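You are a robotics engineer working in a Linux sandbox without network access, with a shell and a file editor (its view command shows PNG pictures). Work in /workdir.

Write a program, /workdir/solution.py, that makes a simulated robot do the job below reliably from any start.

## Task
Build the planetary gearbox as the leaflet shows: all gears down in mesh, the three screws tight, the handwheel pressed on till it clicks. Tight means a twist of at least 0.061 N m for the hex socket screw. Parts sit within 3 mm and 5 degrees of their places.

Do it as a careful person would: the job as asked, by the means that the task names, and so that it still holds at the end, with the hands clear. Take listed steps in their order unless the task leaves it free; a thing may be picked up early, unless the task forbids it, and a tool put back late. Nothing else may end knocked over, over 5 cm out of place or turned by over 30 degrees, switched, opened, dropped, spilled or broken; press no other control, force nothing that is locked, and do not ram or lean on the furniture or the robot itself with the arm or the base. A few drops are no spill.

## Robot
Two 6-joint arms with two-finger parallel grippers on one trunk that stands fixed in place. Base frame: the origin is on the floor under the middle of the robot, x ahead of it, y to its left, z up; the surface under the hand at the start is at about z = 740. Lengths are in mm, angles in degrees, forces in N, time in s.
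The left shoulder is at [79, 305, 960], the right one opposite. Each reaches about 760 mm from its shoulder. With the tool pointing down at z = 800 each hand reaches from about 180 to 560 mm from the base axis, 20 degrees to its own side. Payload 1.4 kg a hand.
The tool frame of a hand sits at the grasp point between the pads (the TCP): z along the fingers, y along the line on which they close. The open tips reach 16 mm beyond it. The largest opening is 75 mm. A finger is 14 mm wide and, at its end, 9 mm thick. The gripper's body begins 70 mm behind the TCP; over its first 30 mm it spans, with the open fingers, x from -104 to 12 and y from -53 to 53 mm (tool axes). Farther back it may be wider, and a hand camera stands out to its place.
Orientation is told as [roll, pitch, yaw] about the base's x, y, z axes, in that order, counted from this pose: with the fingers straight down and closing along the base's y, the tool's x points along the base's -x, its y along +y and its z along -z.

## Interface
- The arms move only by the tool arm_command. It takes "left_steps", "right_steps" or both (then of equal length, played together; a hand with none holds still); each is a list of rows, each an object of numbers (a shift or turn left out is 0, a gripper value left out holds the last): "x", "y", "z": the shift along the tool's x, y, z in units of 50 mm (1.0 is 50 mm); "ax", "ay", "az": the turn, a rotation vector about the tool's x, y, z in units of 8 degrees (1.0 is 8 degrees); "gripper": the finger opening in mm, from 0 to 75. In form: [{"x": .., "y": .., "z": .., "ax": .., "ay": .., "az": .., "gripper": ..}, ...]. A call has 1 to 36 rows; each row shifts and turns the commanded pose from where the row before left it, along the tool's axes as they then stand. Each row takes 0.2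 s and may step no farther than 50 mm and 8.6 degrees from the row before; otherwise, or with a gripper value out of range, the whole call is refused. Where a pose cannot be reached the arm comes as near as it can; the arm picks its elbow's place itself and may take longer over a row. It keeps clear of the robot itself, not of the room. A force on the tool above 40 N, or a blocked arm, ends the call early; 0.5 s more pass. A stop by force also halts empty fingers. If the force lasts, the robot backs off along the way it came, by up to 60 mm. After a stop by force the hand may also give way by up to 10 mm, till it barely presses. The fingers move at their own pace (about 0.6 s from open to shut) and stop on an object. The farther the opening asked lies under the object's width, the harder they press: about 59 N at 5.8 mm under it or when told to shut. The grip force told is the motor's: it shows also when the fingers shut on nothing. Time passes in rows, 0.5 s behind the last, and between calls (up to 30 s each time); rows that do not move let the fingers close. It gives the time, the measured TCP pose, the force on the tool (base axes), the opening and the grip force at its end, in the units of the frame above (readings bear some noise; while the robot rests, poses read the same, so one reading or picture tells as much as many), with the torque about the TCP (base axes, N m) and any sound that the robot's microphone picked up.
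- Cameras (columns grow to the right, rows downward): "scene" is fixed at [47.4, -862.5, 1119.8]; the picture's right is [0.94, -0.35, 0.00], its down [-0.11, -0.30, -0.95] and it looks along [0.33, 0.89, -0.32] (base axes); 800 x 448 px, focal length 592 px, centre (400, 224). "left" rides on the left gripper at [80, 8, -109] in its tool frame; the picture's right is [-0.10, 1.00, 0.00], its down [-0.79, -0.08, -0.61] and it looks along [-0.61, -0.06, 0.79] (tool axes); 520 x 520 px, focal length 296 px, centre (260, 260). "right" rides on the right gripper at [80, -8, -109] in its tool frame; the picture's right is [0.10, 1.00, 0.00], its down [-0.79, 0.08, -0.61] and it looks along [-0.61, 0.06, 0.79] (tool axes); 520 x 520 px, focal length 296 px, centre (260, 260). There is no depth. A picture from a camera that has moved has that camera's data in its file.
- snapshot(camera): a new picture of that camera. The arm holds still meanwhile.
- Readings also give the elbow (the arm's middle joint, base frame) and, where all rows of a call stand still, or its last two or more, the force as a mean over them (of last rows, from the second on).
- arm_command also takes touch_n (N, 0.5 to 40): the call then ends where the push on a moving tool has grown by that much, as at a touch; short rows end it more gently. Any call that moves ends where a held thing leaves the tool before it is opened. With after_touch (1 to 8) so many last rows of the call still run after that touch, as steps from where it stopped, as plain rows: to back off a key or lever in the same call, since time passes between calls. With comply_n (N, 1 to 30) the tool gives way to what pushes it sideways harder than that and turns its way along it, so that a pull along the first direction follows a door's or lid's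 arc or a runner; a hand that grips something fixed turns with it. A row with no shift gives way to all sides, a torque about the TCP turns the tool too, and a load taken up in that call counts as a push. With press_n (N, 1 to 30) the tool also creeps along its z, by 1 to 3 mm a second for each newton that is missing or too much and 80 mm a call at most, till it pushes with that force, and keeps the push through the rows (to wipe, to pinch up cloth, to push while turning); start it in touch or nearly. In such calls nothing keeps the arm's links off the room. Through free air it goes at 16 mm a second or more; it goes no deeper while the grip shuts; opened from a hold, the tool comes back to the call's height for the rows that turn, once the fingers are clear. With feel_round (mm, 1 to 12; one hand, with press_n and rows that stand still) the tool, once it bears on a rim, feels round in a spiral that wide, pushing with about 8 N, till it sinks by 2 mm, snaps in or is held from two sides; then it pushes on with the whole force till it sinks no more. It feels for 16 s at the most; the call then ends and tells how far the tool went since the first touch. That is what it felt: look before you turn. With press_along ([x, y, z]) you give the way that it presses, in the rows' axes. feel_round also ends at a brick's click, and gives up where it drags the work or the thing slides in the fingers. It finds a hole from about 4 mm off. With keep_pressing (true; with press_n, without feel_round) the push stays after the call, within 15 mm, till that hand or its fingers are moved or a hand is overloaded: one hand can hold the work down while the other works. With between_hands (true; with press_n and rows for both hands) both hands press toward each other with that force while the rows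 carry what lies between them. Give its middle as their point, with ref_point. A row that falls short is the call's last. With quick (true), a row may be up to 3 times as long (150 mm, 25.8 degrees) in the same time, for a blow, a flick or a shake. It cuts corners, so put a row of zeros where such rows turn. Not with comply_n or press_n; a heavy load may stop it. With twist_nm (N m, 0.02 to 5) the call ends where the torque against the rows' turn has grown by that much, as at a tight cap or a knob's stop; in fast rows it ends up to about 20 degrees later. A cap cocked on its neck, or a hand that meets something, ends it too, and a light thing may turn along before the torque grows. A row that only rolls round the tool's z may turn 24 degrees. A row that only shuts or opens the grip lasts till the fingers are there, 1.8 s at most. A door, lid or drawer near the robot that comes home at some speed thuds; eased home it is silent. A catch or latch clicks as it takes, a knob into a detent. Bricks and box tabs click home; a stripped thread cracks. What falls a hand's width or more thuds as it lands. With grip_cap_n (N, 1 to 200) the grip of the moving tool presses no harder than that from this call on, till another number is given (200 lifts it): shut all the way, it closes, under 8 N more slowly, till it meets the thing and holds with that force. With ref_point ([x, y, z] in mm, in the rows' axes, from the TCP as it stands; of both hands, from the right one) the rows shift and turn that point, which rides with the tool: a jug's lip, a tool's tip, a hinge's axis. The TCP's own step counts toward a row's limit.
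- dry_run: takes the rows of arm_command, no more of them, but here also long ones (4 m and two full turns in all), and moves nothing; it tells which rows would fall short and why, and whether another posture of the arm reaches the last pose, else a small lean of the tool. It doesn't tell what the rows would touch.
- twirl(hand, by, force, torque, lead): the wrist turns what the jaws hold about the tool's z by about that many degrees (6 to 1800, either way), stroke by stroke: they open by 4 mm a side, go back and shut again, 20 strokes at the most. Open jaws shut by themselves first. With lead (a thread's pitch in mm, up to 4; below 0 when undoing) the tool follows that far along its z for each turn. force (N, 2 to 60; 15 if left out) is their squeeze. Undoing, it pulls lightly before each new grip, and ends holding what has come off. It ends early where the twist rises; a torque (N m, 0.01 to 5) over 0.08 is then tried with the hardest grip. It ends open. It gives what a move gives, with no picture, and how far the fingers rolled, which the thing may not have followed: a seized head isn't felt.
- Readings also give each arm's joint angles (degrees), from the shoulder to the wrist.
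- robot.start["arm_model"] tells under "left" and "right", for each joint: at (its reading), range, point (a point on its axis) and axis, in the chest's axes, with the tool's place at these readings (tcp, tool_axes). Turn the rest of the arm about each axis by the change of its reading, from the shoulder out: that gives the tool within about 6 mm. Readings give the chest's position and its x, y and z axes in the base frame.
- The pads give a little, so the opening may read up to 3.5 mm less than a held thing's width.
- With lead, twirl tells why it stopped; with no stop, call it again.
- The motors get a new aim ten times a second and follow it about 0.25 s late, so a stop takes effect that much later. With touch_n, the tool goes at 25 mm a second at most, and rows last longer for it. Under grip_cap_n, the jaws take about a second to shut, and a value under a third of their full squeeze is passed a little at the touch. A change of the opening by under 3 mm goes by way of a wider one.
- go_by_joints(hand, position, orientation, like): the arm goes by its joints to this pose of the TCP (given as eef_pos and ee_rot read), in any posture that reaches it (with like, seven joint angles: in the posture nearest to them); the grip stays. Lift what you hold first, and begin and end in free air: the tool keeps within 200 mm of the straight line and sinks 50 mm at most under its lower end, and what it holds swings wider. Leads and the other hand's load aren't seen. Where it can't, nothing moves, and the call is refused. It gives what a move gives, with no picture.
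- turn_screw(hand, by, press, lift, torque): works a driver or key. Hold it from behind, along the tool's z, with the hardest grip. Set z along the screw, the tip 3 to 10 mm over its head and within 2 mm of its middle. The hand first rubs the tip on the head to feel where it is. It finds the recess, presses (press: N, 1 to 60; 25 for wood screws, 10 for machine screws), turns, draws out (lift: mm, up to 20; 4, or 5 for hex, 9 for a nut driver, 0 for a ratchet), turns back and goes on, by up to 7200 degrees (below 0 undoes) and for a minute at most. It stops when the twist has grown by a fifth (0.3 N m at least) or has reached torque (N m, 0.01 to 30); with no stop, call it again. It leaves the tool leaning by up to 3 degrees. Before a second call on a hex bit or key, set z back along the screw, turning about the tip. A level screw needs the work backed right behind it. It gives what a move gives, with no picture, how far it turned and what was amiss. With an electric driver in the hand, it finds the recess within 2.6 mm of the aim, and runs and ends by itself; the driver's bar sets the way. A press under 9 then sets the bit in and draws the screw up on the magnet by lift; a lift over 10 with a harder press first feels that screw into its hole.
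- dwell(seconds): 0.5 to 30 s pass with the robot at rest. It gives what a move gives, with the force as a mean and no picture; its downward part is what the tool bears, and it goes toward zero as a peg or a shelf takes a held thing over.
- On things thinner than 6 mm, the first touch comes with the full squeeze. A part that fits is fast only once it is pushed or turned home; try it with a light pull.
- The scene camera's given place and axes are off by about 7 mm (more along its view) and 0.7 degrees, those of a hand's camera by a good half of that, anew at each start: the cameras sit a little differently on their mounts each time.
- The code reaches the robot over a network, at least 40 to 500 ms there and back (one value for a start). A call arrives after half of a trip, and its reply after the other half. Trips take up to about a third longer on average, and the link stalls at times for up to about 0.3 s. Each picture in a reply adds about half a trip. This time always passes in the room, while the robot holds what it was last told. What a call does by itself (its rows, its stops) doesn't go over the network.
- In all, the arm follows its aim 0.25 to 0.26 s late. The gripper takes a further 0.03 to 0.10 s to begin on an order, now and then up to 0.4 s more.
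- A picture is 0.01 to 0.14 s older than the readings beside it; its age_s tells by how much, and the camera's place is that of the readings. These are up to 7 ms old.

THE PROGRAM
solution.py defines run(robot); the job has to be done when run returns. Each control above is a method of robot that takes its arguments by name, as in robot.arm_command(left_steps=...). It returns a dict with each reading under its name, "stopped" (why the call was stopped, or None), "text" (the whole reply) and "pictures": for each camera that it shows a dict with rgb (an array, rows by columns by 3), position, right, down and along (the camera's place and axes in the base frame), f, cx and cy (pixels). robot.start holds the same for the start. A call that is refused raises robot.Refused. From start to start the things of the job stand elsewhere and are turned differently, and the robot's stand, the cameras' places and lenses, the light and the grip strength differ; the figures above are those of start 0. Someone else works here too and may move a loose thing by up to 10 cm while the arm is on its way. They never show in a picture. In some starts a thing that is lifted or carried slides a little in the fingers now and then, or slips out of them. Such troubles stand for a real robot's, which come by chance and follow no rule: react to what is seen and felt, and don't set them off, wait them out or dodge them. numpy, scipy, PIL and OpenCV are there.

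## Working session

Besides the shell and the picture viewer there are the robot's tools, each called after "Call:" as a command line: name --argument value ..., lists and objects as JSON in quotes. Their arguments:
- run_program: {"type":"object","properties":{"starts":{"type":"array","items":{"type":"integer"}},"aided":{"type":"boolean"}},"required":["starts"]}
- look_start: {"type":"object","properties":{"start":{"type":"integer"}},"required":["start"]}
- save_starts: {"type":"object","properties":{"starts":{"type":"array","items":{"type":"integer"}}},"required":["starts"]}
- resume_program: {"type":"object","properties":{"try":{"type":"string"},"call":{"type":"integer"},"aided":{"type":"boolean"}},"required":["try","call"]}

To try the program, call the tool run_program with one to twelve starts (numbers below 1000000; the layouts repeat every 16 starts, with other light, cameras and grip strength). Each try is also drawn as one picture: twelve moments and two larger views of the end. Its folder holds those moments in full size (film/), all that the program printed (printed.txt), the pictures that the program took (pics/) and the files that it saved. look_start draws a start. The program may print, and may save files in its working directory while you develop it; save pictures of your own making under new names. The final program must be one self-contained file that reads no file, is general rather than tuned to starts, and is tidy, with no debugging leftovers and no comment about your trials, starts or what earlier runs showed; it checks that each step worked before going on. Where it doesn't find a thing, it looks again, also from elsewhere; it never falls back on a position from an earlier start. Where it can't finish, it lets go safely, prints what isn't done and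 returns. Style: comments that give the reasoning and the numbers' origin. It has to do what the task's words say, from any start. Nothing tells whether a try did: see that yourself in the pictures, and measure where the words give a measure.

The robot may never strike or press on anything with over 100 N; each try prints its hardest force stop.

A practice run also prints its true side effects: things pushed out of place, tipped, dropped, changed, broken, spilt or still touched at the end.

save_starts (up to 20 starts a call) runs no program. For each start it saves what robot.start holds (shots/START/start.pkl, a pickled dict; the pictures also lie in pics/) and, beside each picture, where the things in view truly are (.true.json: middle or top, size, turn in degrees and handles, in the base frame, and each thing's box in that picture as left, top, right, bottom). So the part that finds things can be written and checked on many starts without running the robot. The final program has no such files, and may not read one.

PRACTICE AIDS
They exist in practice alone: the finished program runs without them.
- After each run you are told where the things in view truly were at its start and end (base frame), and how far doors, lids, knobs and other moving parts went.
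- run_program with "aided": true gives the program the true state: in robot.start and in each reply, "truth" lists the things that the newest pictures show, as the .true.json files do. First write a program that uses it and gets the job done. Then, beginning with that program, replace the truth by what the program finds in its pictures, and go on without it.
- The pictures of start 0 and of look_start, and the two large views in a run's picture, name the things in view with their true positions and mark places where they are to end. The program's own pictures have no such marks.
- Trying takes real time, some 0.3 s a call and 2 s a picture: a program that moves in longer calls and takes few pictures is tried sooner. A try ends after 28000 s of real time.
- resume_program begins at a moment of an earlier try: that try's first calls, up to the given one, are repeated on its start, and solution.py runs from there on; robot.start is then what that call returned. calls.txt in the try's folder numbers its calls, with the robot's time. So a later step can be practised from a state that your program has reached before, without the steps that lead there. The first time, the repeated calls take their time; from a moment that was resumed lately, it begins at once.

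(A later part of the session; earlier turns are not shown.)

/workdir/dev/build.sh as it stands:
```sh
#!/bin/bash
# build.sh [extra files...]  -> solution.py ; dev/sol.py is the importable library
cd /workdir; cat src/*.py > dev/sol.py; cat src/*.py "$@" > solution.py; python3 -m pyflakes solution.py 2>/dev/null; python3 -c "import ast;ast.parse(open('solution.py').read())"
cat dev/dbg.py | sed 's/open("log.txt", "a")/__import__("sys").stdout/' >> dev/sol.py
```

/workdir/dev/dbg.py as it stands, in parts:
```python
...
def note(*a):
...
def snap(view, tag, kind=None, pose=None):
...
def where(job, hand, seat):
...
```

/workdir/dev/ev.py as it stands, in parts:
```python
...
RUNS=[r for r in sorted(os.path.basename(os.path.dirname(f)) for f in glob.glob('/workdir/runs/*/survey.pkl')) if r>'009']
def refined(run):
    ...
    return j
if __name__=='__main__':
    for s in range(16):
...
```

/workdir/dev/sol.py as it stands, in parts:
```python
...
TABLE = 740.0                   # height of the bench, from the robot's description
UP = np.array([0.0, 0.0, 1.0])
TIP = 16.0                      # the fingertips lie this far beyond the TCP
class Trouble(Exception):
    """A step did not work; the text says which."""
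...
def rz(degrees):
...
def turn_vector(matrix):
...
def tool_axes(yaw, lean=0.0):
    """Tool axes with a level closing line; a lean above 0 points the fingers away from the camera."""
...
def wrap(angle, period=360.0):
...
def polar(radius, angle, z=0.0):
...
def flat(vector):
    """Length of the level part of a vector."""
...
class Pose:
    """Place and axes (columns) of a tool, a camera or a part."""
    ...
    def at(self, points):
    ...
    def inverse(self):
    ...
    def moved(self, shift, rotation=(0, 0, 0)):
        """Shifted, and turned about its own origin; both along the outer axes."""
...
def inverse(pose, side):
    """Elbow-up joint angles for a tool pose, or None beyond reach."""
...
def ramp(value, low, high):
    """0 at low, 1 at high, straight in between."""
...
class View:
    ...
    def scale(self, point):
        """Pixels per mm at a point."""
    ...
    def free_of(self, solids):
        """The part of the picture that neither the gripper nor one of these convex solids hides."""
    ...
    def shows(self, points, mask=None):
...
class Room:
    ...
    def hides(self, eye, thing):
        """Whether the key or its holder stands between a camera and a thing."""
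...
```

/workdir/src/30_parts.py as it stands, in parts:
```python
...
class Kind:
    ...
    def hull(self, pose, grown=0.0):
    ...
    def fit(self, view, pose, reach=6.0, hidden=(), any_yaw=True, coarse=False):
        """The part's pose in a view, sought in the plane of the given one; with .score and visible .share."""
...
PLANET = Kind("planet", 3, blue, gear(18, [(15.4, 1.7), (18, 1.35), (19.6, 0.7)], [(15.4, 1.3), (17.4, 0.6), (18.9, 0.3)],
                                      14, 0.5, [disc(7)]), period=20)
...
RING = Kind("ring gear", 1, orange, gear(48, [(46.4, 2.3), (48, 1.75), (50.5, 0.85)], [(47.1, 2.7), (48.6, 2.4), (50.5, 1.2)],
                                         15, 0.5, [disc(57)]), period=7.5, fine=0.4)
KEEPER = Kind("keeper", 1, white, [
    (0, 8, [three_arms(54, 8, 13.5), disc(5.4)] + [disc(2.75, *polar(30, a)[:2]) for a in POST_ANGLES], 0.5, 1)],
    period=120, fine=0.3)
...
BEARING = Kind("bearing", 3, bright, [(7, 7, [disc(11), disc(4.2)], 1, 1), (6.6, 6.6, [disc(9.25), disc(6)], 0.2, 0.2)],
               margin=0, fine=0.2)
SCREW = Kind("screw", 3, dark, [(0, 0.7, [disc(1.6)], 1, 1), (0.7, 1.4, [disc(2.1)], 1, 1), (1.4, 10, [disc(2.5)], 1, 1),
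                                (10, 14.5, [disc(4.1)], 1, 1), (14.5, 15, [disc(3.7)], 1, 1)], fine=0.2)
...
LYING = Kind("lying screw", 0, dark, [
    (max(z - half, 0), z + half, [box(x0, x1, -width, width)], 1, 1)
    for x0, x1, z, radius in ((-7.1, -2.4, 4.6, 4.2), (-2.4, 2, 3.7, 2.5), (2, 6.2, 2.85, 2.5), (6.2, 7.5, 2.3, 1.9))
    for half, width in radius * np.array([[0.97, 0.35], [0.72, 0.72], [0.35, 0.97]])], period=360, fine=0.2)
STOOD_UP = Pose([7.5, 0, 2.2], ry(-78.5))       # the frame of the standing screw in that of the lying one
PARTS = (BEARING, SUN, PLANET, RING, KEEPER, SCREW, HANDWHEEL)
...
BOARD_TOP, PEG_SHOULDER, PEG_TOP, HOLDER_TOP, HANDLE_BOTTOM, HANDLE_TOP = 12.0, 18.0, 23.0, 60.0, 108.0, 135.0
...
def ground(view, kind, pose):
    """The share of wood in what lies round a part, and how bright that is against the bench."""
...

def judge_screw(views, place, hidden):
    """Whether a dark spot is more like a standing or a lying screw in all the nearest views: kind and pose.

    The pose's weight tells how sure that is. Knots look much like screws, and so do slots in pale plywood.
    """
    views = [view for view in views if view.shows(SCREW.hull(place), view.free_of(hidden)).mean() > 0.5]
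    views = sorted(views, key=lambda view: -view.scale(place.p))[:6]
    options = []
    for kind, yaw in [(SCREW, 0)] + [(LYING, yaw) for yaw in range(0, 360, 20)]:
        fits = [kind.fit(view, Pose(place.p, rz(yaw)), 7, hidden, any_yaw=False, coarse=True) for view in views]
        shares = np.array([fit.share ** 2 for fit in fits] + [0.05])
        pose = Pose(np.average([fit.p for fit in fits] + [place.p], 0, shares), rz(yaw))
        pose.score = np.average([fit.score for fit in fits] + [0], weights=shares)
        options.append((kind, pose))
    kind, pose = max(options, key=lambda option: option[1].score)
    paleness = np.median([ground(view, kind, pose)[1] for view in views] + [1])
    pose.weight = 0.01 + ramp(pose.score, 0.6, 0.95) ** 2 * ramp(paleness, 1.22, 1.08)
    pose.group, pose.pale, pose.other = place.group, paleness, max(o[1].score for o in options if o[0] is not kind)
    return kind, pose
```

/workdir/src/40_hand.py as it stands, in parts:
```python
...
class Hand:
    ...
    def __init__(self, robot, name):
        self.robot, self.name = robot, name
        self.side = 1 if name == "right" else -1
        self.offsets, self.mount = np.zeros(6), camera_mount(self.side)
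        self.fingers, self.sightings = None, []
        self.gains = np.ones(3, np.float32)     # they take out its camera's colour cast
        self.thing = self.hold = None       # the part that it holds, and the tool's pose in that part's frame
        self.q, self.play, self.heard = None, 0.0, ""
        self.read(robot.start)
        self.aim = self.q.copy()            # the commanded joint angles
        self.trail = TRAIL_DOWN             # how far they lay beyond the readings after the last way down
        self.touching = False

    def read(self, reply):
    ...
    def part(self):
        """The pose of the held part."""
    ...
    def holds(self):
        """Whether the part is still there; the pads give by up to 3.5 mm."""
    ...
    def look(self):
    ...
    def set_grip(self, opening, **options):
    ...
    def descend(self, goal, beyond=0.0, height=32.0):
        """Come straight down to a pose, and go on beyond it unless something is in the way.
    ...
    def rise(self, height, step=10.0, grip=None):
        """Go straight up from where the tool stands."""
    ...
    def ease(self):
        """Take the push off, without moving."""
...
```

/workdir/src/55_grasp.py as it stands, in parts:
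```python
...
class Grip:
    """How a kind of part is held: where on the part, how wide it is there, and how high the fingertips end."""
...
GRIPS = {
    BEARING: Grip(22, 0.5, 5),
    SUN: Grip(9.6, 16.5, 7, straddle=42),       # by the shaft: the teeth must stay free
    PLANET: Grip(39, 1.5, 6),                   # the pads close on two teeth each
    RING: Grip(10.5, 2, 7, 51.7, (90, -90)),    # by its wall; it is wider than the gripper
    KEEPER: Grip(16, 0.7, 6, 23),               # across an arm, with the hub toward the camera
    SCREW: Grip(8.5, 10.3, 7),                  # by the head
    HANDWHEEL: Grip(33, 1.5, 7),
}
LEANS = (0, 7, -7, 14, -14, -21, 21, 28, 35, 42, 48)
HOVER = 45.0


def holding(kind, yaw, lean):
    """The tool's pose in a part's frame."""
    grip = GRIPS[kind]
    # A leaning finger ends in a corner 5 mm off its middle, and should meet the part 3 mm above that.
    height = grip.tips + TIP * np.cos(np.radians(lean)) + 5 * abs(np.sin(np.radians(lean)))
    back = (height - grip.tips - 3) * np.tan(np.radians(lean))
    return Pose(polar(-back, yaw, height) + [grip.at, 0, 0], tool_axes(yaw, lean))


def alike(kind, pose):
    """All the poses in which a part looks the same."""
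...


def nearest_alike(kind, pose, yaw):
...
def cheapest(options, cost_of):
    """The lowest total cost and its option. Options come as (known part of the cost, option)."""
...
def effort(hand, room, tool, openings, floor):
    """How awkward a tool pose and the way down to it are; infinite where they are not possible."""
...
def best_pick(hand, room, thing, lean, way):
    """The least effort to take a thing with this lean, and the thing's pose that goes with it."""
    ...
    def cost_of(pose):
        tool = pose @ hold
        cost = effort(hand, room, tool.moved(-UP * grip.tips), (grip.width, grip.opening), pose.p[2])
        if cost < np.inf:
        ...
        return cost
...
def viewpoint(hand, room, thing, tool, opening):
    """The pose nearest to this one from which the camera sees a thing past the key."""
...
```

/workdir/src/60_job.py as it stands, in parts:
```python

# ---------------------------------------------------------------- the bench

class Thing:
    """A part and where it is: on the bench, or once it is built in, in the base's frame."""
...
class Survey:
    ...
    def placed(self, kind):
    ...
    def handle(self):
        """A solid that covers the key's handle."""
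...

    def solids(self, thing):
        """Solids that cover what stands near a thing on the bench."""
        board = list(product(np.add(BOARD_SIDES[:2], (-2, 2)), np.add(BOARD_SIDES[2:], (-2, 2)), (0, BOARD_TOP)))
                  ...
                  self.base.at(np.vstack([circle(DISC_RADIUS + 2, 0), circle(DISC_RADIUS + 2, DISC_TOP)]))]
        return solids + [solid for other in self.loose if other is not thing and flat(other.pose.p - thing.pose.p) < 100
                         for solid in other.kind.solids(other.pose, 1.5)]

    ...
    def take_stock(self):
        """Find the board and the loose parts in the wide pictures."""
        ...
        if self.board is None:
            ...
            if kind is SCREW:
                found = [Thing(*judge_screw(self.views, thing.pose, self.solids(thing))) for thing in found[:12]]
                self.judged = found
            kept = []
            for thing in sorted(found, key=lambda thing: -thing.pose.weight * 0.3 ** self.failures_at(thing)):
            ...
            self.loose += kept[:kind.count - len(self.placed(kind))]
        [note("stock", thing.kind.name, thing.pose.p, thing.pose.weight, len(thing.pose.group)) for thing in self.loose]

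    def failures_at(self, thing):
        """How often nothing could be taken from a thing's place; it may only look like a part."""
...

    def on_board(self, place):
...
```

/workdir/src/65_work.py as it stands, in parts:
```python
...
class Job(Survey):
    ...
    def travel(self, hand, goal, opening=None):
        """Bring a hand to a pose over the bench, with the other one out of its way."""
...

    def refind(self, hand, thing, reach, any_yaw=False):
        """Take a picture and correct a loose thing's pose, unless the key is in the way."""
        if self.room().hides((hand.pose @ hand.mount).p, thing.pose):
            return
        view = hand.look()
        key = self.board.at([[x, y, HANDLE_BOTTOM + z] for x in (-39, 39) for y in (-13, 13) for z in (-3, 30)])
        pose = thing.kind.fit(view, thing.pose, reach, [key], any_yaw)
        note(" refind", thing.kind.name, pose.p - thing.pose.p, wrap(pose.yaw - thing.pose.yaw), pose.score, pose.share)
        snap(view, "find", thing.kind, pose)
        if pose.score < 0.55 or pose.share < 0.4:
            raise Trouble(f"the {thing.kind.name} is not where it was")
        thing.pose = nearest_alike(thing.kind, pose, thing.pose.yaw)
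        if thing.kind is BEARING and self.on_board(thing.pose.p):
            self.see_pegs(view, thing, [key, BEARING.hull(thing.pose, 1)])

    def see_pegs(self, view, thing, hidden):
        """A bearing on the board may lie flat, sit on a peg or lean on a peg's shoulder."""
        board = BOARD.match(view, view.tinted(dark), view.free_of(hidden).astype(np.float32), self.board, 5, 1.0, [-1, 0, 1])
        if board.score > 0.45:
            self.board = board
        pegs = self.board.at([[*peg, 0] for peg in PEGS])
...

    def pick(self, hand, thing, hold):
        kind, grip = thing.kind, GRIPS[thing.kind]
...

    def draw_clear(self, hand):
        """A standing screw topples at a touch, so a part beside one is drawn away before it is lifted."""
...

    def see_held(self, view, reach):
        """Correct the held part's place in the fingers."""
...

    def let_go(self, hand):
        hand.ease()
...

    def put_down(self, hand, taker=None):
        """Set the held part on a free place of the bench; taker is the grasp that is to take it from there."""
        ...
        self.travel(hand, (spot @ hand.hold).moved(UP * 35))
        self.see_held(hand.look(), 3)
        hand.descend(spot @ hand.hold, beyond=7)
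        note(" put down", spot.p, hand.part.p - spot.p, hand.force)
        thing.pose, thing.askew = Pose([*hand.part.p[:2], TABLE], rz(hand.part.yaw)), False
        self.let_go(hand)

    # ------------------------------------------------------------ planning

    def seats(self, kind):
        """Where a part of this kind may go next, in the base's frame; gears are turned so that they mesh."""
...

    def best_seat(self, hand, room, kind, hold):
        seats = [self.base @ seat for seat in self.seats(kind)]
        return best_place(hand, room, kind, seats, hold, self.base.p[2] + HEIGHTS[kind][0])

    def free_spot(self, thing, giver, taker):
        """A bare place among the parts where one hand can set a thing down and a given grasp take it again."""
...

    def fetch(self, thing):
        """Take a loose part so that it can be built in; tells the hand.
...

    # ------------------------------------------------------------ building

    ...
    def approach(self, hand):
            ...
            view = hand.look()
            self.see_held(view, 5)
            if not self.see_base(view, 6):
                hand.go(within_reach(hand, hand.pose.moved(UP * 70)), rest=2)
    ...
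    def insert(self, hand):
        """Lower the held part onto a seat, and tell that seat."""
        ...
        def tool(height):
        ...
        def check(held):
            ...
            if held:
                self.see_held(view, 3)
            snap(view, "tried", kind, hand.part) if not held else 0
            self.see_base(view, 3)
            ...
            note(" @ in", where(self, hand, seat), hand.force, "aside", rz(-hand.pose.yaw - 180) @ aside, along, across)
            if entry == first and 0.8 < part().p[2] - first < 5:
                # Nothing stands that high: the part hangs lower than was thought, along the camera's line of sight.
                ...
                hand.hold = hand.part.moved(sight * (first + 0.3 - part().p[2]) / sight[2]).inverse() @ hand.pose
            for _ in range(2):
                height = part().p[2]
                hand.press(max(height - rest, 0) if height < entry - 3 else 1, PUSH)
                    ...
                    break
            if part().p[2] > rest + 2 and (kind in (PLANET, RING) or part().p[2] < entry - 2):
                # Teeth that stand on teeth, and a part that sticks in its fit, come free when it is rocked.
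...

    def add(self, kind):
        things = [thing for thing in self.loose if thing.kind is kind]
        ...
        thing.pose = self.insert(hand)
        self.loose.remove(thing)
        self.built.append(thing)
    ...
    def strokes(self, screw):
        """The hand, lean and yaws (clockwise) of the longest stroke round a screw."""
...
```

View /workdir/view/a.png

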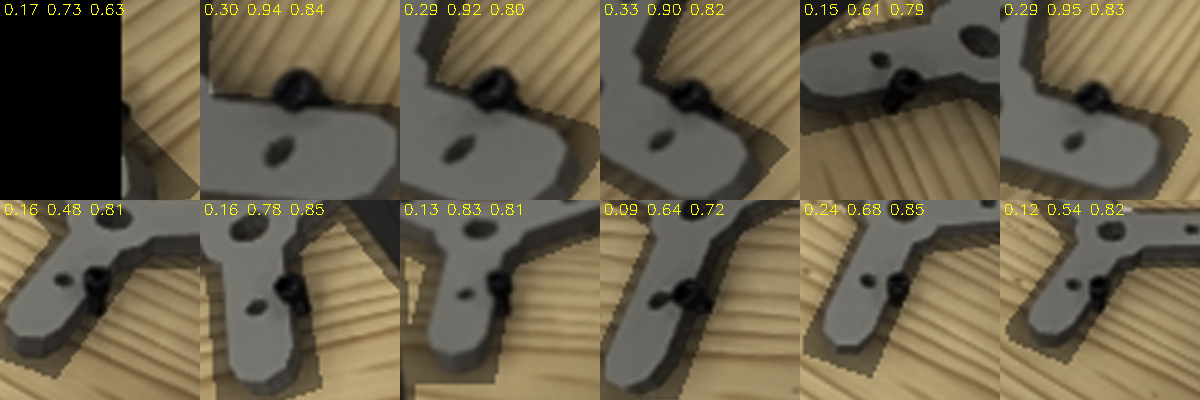

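```bash
cd /workdir && python3 - <<'EOF'
p='/workdir/src/30_parts.py';s=open(p).read()
s=s[:s.index("def judge_screw")]+'''def judge_screw(views, place, hidden, believed=SCREW):
    """Whether a dark spot is more like a standing or a lying screw in all the nearest views: kind and pose."""
    views = [view for view in views if view.shows(SCREW.hull(place), view.free_of(hidden)).mean() > 0.4]
    views = sorted(views, key=lambda view: -view.scale(place.p))[:6]

    def trial(kind, yaw):
        fits = [kind.fit(view, Pose(place.p, rz(yaw)), 7, hidden, any_yaw=False, coarse=True) for view in views]
        shares = [fit.share ** 2 for fit in fits] + [0.03]
        pose = Pose(np.average([fit.p for fit in fits] + [place.p], 0, shares), rz(yaw))
        pose.score = np.average([fit.score for fit in fits] + [0], weights=shares) - 0.04 * (kind is not believed)
        return kind, pose
    options = [trial(LYING, yaw) for yaw in range(0, 360, 24)]
    best = max(options, key=lambda option: option[1].score)[1]
    options += [trial(LYING, best.yaw + step) for step in (-12, -6, 6, 12)] + [trial(SCREW, 0)]
    kind, pose = max(options, key=lambda option: option[1].score)
    # Knots look much like screws, and so do the slots in the pale plywood of other kits.
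    paleness = np.median([ground(view, kind, pose)[1] for view in views] + [1])
    pose.weight = 0.01 + ramp(pose.score, 0.6, 0.95) ** 2 * ramp(paleness, 1.22, 1.08)
    note("   judged", kind.name, pose.p, pose.yaw, pose.score, max(o[1].score for o in options if o[0] is not kind), paleness, len(views))
    return kind, pose
'''
open(p,'w').write(s)

p='/workdir/src/60_job.py';s=open(p).read()
s=s.replace('''                found = [Thing(*judge_screw(self.views, thing.pose, self.solids(thing))) for thing in found[:12]]
                self.judged = found
''','''                found = [self.judged(thing) for thing in found[:12]]
''')
s=s.replace('''    def failures_at(self''','''    def judged(self, thing):
        """What a supposed screw turns out to be; one that many views showed counts for more."""
        kind, pose = judge_screw(self.views, thing.pose, self.dark_solids(thing))
        pose.weight *= min(0.5 + thing.pose.weight / 4, 1)
        return Thing(kind, pose)

    def failures_at(self''')
s=s.replace('''    def solids(self, thing):
        """Solids that cover what stands near a thing on the bench."""''','''    def dark_solids(self, thing):
        """Solids that cover what stands near a screw and could pass for a piece of it."""''')
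s=s.replace('''        return solids + [solid for other in self.loose if other is not thing and flat(other.pose.p - thing.pose.p) < 100
                         for solid in other.kind.solids(other.pose, 1.5)]''','''        near = [other for other in self.loose if other is not thing and flat(other.pose.p - thing.pose.p) < 100]
        return solids + [solid for other in near if other.kind is not KEEPER for solid in other.kind.solids(other.pose, 1.5)]''')
s=s.replace('''thing.pose.weight, len(thing.pose.group)) for thing in self.loose]''','''thing.pose.weight, thing.pose.yaw) for thing in self.loose]''')
s=s.replace('''# ---------------------------------------------------------------- the bench

class Thing:''','''# ---------------------------------------------------------------- the bench

class Thing:''')
open(p,'w').write(s)

p='/workdir/src/55_grasp.py';s=open(p).read()
s=s.replace('''    SCREW: Grip(8.5, 10.3, 7),                  # by the head
''','''    SCREW: Grip(8.5, 10.3, 7),                  # by the head
    LYING: Grip(8.5, 0.5, 7, -2.7, (0, 180)),   # by the head, so that the shank sticks out past the fingers
''')
old=s[s.index("    # A leaning finger ends"):s.index("def alike")]
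s=s.replace(old,'''    # A leaning finger ends in a corner 6.5 mm off its middle, and should meet the part 3 mm above that.
    height = tips_height(kind, lean) + TIP * np.cos(np.radians(lean)) + 6.5 * abs(np.sin(np.radians(lean)))
    back = (height - grip.tips - 3) * np.tan(np.radians(lean))
    return Pose(polar(-back, yaw, height) + [grip.at, 0, 0], tool_axes(yaw, lean))


''')
s=s.replace('''def holding(kind, yaw, lean):''','''def tips_height(kind, lean):
    """How far above a part's underside the fingers end. A steep lean only moves a screw, and takes it deeper."""
    return 4.0 if kind is SCREW and lean > BUILDING_LEAN else GRIPS[kind].tips


def holding(kind, yaw, lean):''')
s=s.replace('''HOVER = 45.0
''','''BUILDING_LEAN = 21              # with more, the camera sees too little of a seat
LYING_LEAN = 42                 # with less, the gripper's body is in the way once a lying screw is upright
HOVER = 45.0
''')
s=s.replace('''        cost = effort(hand, room, tool.moved(-UP * grip.tips), (grip.width, grip.opening), pose.p[2])''','''        cost = effort(hand, room, tool.moved(-UP * tips_height(thing.kind, lean)), (grip.width, grip.opening), pose.p[2])''')
s=s.replace("LEANS = (0, 7, -7, 14, -14, -21, 21, 28, 35, 42, 48)","LEANS = (0, 7, -7, 14, -14, -21, 21, 28, 35, 42, 45, 48)")
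open(p,'w').write(s)

p='/workdir/src/40_hand.py';s=open(p).read()
s=s.replace('''        self.thing = self.hold = None       # the part that it holds, and the tool's pose in that part's frame
''','''        self.thing = self.hold = None       # the part that it holds, and the tool's pose in that part's frame
        self.first_hold = None              # that pose as the first picture showed it
''')
open(p,'w').write(s)

p='/workdir/src/65_work.py';s=open(p).read()
old=s[s.index("    def refind("):s.index("    def see_pegs")]
s=s.replace(old,'''    def refind(self, hand, thing, reach, any_yaw=False):
        """Take a picture and correct a loose thing's pose, unless the key is in the way."""
        if self.room().hides((hand.pose @ hand.mount).p, thing.pose):
            return
        view = hand.look()
        hidden = self.dark_solids(thing) if thing.kind.tint is dark else [self.handle()]
        pose = thing.kind.fit(view, thing.pose, reach, hidden, any_yaw)
        if any_yaw and thing.kind.tint is dark:         # a screw may have fallen over
            kind, judged = judge_screw([view], pose, hidden, thing.kind)
            if kind is not thing.kind:
                thing.kind, pose = kind, kind.fit(view, judged, 2, hidden, any_yaw=False)
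        note(" refind", thing.kind.name, pose.p - thing.pose.p, wrap(pose.yaw - thing.pose.yaw), pose.score, pose.share)
        snap(view, "find", thing.kind, pose)
        if pose.score < 0.55 or pose.share < 0.3:
            raise Trouble(f"the {thing.kind.name} is not where it was")
        thing.pose = nearest_alike(thing.kind, pose, thing.pose.yaw)
        if thing.kind is BEARING and self.on_board(thing.pose.p):
            self.see_pegs(view, thing, hidden + [BEARING.hull(thing.pose, 1)])

''')
old=s[s.index("    def pick(self"):s.index("    def draw_clear")]
s=s.replace(old,'''    def pick(self, hand, thing, lean, way):
        """Take a loose part; False if it turns out to lie otherwise than the grasp needs."""
        kind, grip, hold = thing.kind, GRIPS[thing.kind], holding(thing.kind, way, lean)
        over, tips = (thing.pose @ hold).moved(UP * HOVER), tips_height(kind, lean)
        lookout = viewpoint(hand, self.room(), thing.pose, over, grip.opening)
        self.travel(hand, lookout, grip.opening)
        # From behind its head, a lying screw does not show where it points.
        self.refind(hand, thing, 15, any_yaw=kind is not LYING or lean <= BUILDING_LEAN)
        if thing.kind is not kind:
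            return False
        if np.linalg.norm(lookout.p - over.p) + abs(wrap(lookout.yaw - over.yaw)) > 1:
            self.travel(hand, (thing.pose @ hold).moved(UP * HOVER))
        above = thing.pose.p[2] - TABLE - BOARD_TOP * self.on_board(thing.pose.p)
        for _ in range(3):
            # The open tips touch the ground beside the part: that tells its height better than any picture.
            touch = (thing.pose @ hold).moved(-UP * (above + tips))
            hand.descend(touch, beyond=7, height=HOVER - 5)
            error = hand.pose.p[2] - touch.p[2]
            note(" touch", hand.pose.p - touch.p, turn_vector(hand.pose.R @ touch.R.T), hand.force)
            if abs(error) < 6:
                thing.pose = thing.pose.moved(UP * error)
            self.refind(hand, thing, 6 + lean / 7)
            if abs(error) < 6:
                break
        else:
            raise Trouble("something lies beside the " + kind.name)
        for _ in range(3):
            off = rz(-hand.pose.yaw) @ (hand.pose.p - (thing.pose @ hold).p)
            note(" at grasp", off)
            if abs(off[0]) < 2 and abs(off[1]) < min(grip.width / 6, 2.5) and abs(off[2]) < 2.2 + tips * (tips < 2):
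                break
            hand.descend(thing.pose @ hold, height=30)
        if hand.touching:
            hand.ease()
        hand.set_grip(0)
        note(" shut", hand.opening, hand.reply[hand.name + "_finger_force"], ((thing.pose @ hold).inverse() @ hand.pose).p)
        hand.thing, hand.hold, hand.first_hold = thing, thing.pose.inverse() @ hand.pose, None
        self.see_held(hand.look(), 8)
        self.draw_clear(hand)
        hand.rise(35)
        return True

''')
old=s[s.index("    def see_held"):s.index("    def let_go")]
s=s.replace(old,'''    def see_held(self, view, reach=6):
        """Correct the held part's place in the fingers."""
        hand = view.hand
        kind, before = hand.thing.kind, view.tool @ hand.hold.inverse()
        if not hand.holds():
            raise Trouble(f"the {kind.name} is not in the fingers")
        pose = kind.fit(view, before, reach, [self.handle()], any_yaw=False)
        snap(view, "held", kind, pose)
        note(" held", (view.tool.inverse() @ pose).p, rz(-view.tool.yaw - 180) @ (pose.p - before.p), wrap(pose.yaw - before.yaw), pose.score, pose.share, hand.opening)
        if pose.score < 0.55 or pose.share < 0.3:
            return
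        if hand.first_hold is not None:
            # A part that seems to have come toward the camera has slid down: it lies farther along the line of sight.
            first = view.tool @ hand.first_hold.inverse()
            sight = pose.at([0, 0, kind.middle]) - view.camera.p
            sight /= -sight[2]
            pose = pose.moved(sight * (pose.p[2] - first.p[2]))
            slid = (first.p - pose.p)[:2] @ sight[:2] / (flat(sight) ** 2 + 0.03)
            note("  SLID", slid) if slid > 1.8 else 0
            pose = pose.moved(sight * slid * (slid > 1.8))
        hand.hold = pose.inverse() @ view.tool
        hand.first_hold = hand.first_hold or hand.hold

''')
s=s.replace('''        self.see_held(hand.look(), 3)
        hand.descend(spot @ hand.hold, beyond=7)''','''        self.see_held(hand.look())
        hand.descend(spot @ hand.hold, beyond=7)''')
s=s.replace('''        thing.pose, thing.askew = Pose([*hand.part.p[:2], TABLE], rz(hand.part.yaw)), False
        self.let_go(hand)
''','''        thing.pose, thing.askew = Pose([*hand.part.p[:2], TABLE], rz(hand.part.yaw)), False
        self.let_go(hand)
        if thing.kind is LYING:         # it may have rolled
            self.refind(hand, thing, 15, any_yaw=True)
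''')
s=s.replace('''    def best_seat(self, hand, room, kind, hold):
''','''    def best_seat(self, hand, room, kind, hold):
        if kind is LYING:
            kind, hold = SCREW, STOOD_UP.inverse() @ hold
''')
old=s[s.index("    def fetch(self"):s.index("    # ------------------------------------------------------------ building")]
s=s.replace(old,'''    def plan(self, thing, relays):
        """The grasp (hand, lean, way) to take a part with, and the one that takes it over, if any.

        Where no grasp suits both its place and its seat, it is first set down where one does.
        """
        kind, room = thing.kind, self.room(thing)
        grasps = list(product(self.hands, LEANS, GRIPS[kind].ways))
        if kind is LYING:
            fitting = [(((lean - 45) / 4) ** 2, (hand, lean, way)) for hand, lean, way in grasps if lean >= LYING_LEAN and not way]
        else:
            fitting = [((lean / 10) ** 2, (hand, lean, way)) for hand, lean, way in grasps if abs(lean) <= BUILDING_LEAN]

        @lru_cache(maxsize=None)
        def placing(hand, lean, way):
            return self.best_seat(hand, room, kind, holding(kind, way, lean))[0]

        @lru_cache(maxsize=None)
        def picking(hand, lean, way):
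            return best_pick(hand, room, thing, lean, way)
        onto, taker = cheapest(fitting, lambda grasp: placing(*grasp))
        if taker is None:
            raise Trouble(f"no hand reaches the seat of the {kind.name}")
        direct, grasp = cheapest(fitting, lambda grasp: picking(*grasp)[0] + placing(*grasp))
        lift, giver = cheapest([((grasp[1] / 25) ** 2, grasp) for grasp in grasps], lambda grasp: picking(*grasp)[0])
        if giver is None:
            raise Trouble(f"no hand can take the {kind.name}")
        relay = direct > lift + onto + 3 * (1 + relays)
        grasp = giver if relay else grasp
        note("==", kind.name, thing.pose.p, "relay" if relay else "direct", grasp[0].name, grasp[1], picking(*grasp)[0], onto, direct, lift, "t", max(hand.reply["time_s"] for hand in self.hands))
        thing.pose = picking(*grasp)[1]
        return grasp, taker if relay else None

    def fetch(self, thing):
        """Take a loose part so that it can be built in; tells the hand."""
        for relays in range(5):
            (hand, lean, way), taker = self.plan(thing, relays)
            self.failed_picks.append(thing.pose.p)
            picked = self.pick(hand, thing, lean, way)
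            self.failed_picks.pop()
            if picked and taker is None and not thing.askew:
                return hand
            if picked:
                self.put_down(hand, taker)
        raise Trouble(f"the {thing.kind.name} could not be brought to its seat")

''')
s=s.replace('''            self.see_held(view, 5)
''','''            self.see_held(view)
''')
s=s.replace('''                self.see_held(view, 3)
''','''                self.see_held(view)
''')
old=s[s.index("            if entry == first and 0.8 <"):s.index("            for _ in range(2):\n                height = part()")]
s=s.replace(old,'')
s=s.replace('''            if part().p[2] > rest + 2 and (kind in (PLANET, RING)''','''            if entry == first and 0.5 < part().p[2] - first < 8:
                # Nothing stands that high: the part hangs lower than was thought, along the camera's line of sight.
                sight = hand.part.p - (hand.pose @ hand.mount).p
                hand.hold = hand.first_hold = hand.part.moved(sight * (first - 0.5 - part().p[2]) / sight[2]).inverse() @ hand.pose
                note(" @ lower", where(self, hand, seat))
            if part().p[2] > rest + 2 and (kind in (PLANET, RING)''')
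old=s[s.index("    def add(self, kind)"):s.index("        self.loose.remove(thing)")]
s=s.replace(old,'''    def insert_lying(self, hand):
        """A screw that was taken lying goes in with the hand leaning the other way."""
        screw = hand.thing
        screw.kind, hand.hold, hand.first_hold = SCREW, STOOD_UP.inverse() @ hand.hold, None
        try:
            return self.insert(hand)
        except Trouble:
            screw.kind, hand.hold, hand.first_hold = LYING, STOOD_UP @ hand.hold, None
            raise

    def add(self, kind):
        things = [thing for thing in self.loose if thing.kind is kind or (thing.kind, kind) == (LYING, SCREW)]
        if not things:
            raise Trouble(f"a {kind.name} was not found")
        thing = min(things, key=lambda thing: (self.failures_at(thing), flat(thing.pose.p - self.base.p)))
        hand = self.fetch(thing)
        thing.pose = self.insert_lying(hand) if thing.kind is LYING else self.insert(hand)
''')
open(p,'w').write(s)
EOF
dev/build.sh dev/dbg.py dev/r7.py; cd dev; cat > t20.py <<'EOF'
from ev import *
import io,contextlib
from multiprocessing import Pool
def f(run):
    cv2.setNumThreads(1);out=[run]
    sol.note=lambda *a:out.append(' '.join(f'{x:.1f}' if isinstance(x,float) else str(x.round()[:2]) if isinstance(x,np.ndarray) else str(x) for x in a[1:9])) if a[0]=='==' and (a[3]=='relay' and abs(a[5])>21 or a[6]>2.5 or a[7]>2.5 or 'lying' in a[1]) else 0
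    job=refined(run);job.take_stock();job.area=cv2.convexHull(np.float32([t.pose.p[:2] for t in job.loose]+[job.base.p[:2]]))
    def pick(hand,thing,lean,way):
        hand.thing=thing;hand.hold=holding(thing.kind,way,lean);return True
    def put(hand,taker=None): spot=job.free_spot(hand.thing,hand,taker);hand.thing.pose=spot;hand.thing=None
    job.pick=pick;job.put_down=put
    for kind in PARTS:
      for _ in range(kind.count):
        t=time.time();things=[t for t in job.loose if t.kind is kind or (t.kind,kind)==(LYING,SCREW)]
        if not things: out.append('NONE '+kind.name);continue
        th=min(things,key=lambda t:flat(t.pose.p-job.base.p))
        try: hand=job.fetch(th);seat=job.base.inverse()@job.best_seat(hand,job.room(th),th.kind,hand.hold)[1];hand.thing=None
        except Trouble as e: out.append('TROUBLE '+str(e));seat=job.seats(kind)[0]
        job.loose.remove(th);job.built.append(th);th.pose=seat;th.kind=kind
        if time.time()-t>4: out.append(f'cpu {time.time()-t:.0f}')
      if kind is SCREW:
        for s in job.placed(SCREW):
            try:
                h,lean,y=job.strokes(s)
                if len(y)<22: out.append(f'strokes {h.name} {lean} {len(y)*7}')
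            except Trouble as e: out.append('TROUBLE '+str(e))
    return '\n    '.join(out)
if __name__=='__main__':
    for o in Pool(2).imap(f,sys.argv[1:] or RUNS): print(o,flush=True)
EOF
timeout 570 python3 t20.py 019_start38 025_start98 019_start42 009_start44 022_start68 025_start105 019_start40 009_start37 022_start59 019_start46 2>&1 | tail -70
```

```text
019_start38
    planet [529. 215.] direct left -7 0.2 3.4 3.6
    lying screw [404. 407.] relay left 0 0.0 1.5 5.4
    lying screw [355. -60.] direct right 45 0.3 1.5 1.7
    strokes right 0 77
025_start98
    bearing [ 505. -362.] direct right -14 5.8 0.0 7.9
    keeper [587. -46.] relay right 35 0.0 0.5 inf
    screw [ 656. -385.] relay right 35 0.1 0.4 inf
019_start42
    TROUBLE no hand can take the screw
009_start44
    bearing [ 513. -196.] direct right -7 6.0 0.0 7.3
    planet [588.   1.] relay right 35 0.0 0.0 inf
    screw [533.   7.] direct left -7 2.7 0.4 3.6
    screw [ 450. -186.] relay right 42 2.7 0.5 inf
022_start68
    bearing [ 426. -317.] relay right 42 0.1 0.0 7.6
    strokes right 0 84
025_start105
    screw [597.  -1.] relay right 35 0.0 0.4 inf
    handwheel [ 686. -415.] relay right 45 0.1 0.1 inf
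```

```bash
cd /workdir; ls; wc -l src/*.py; ls dev runs
```

```text
dev
pics
runs
shots
solution.py
src
src_023
start0
view
   161 src/10_head.py
   344 src/20_view.py
   332 src/30_parts.py
   236 src/40_hand.py
   116 src/50_room.py
   156 src/55_grasp.py
   249 src/60_job.py
   520 src/65_work.py
  2114 total
dev:
D.pkl
D2.pkl
arm1.py
body.pkl
build.sh
common.py
dbg.py
ev.py
fing.py
fr.py
full.py
geo1.py
geo2.py
geo3.py
kin.py
lib0.py
mont.py
off.py
r1.py
r2.py
r3.py
r4.py
r5.py
r6.py
r7.py
r8.py
sheet.py
sn.py
sol.py
t1.py
t10.py
t11.py
t12.py
t13.py
t14.py
t15.py
t16.py
t17.py
t18.py
t19.py
t2.py
t20.py
t21.py
t22.py
t23.py
t3.py
t30.py
t31.py
t32.py
t33.py
t34.py
t35.py
t36.py
t37.py
t38.py
t39.py
t4.py
t40.py
t41.py
t42.py
t5.py
t6.py
t7.py
t8.py
t9.py
vis0.py
zoom.py

runs:
002_start1
003_start1
004_start1
005_start10
005_start5
005_start7
006_start16
006_start17
006_start18
006_start19
006_start20
006_start21
006_start22
006_start23
006_start24
006_start25
006_start27
006_start28
007_start17
007_start20
008_start0
008_start12
008_start25
008_start8
009_start32
009_start33
009_start37
009_start44
010_start32
011_start32
012_start32
013_start32
014_start32
015_start32
016_start32
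016_start48
017_start32
018_start32
019_start38
019_start40
019_start42
019_start46
020_start32
021_start49
021_start52
021_start55
021_start62
022_start59
022_start65
022_start68
022_start71
023_start80
023_start81
023_start83
023_start87
024_start80
024_start81
025_start103
025_start105
025_start98
025_start99
```

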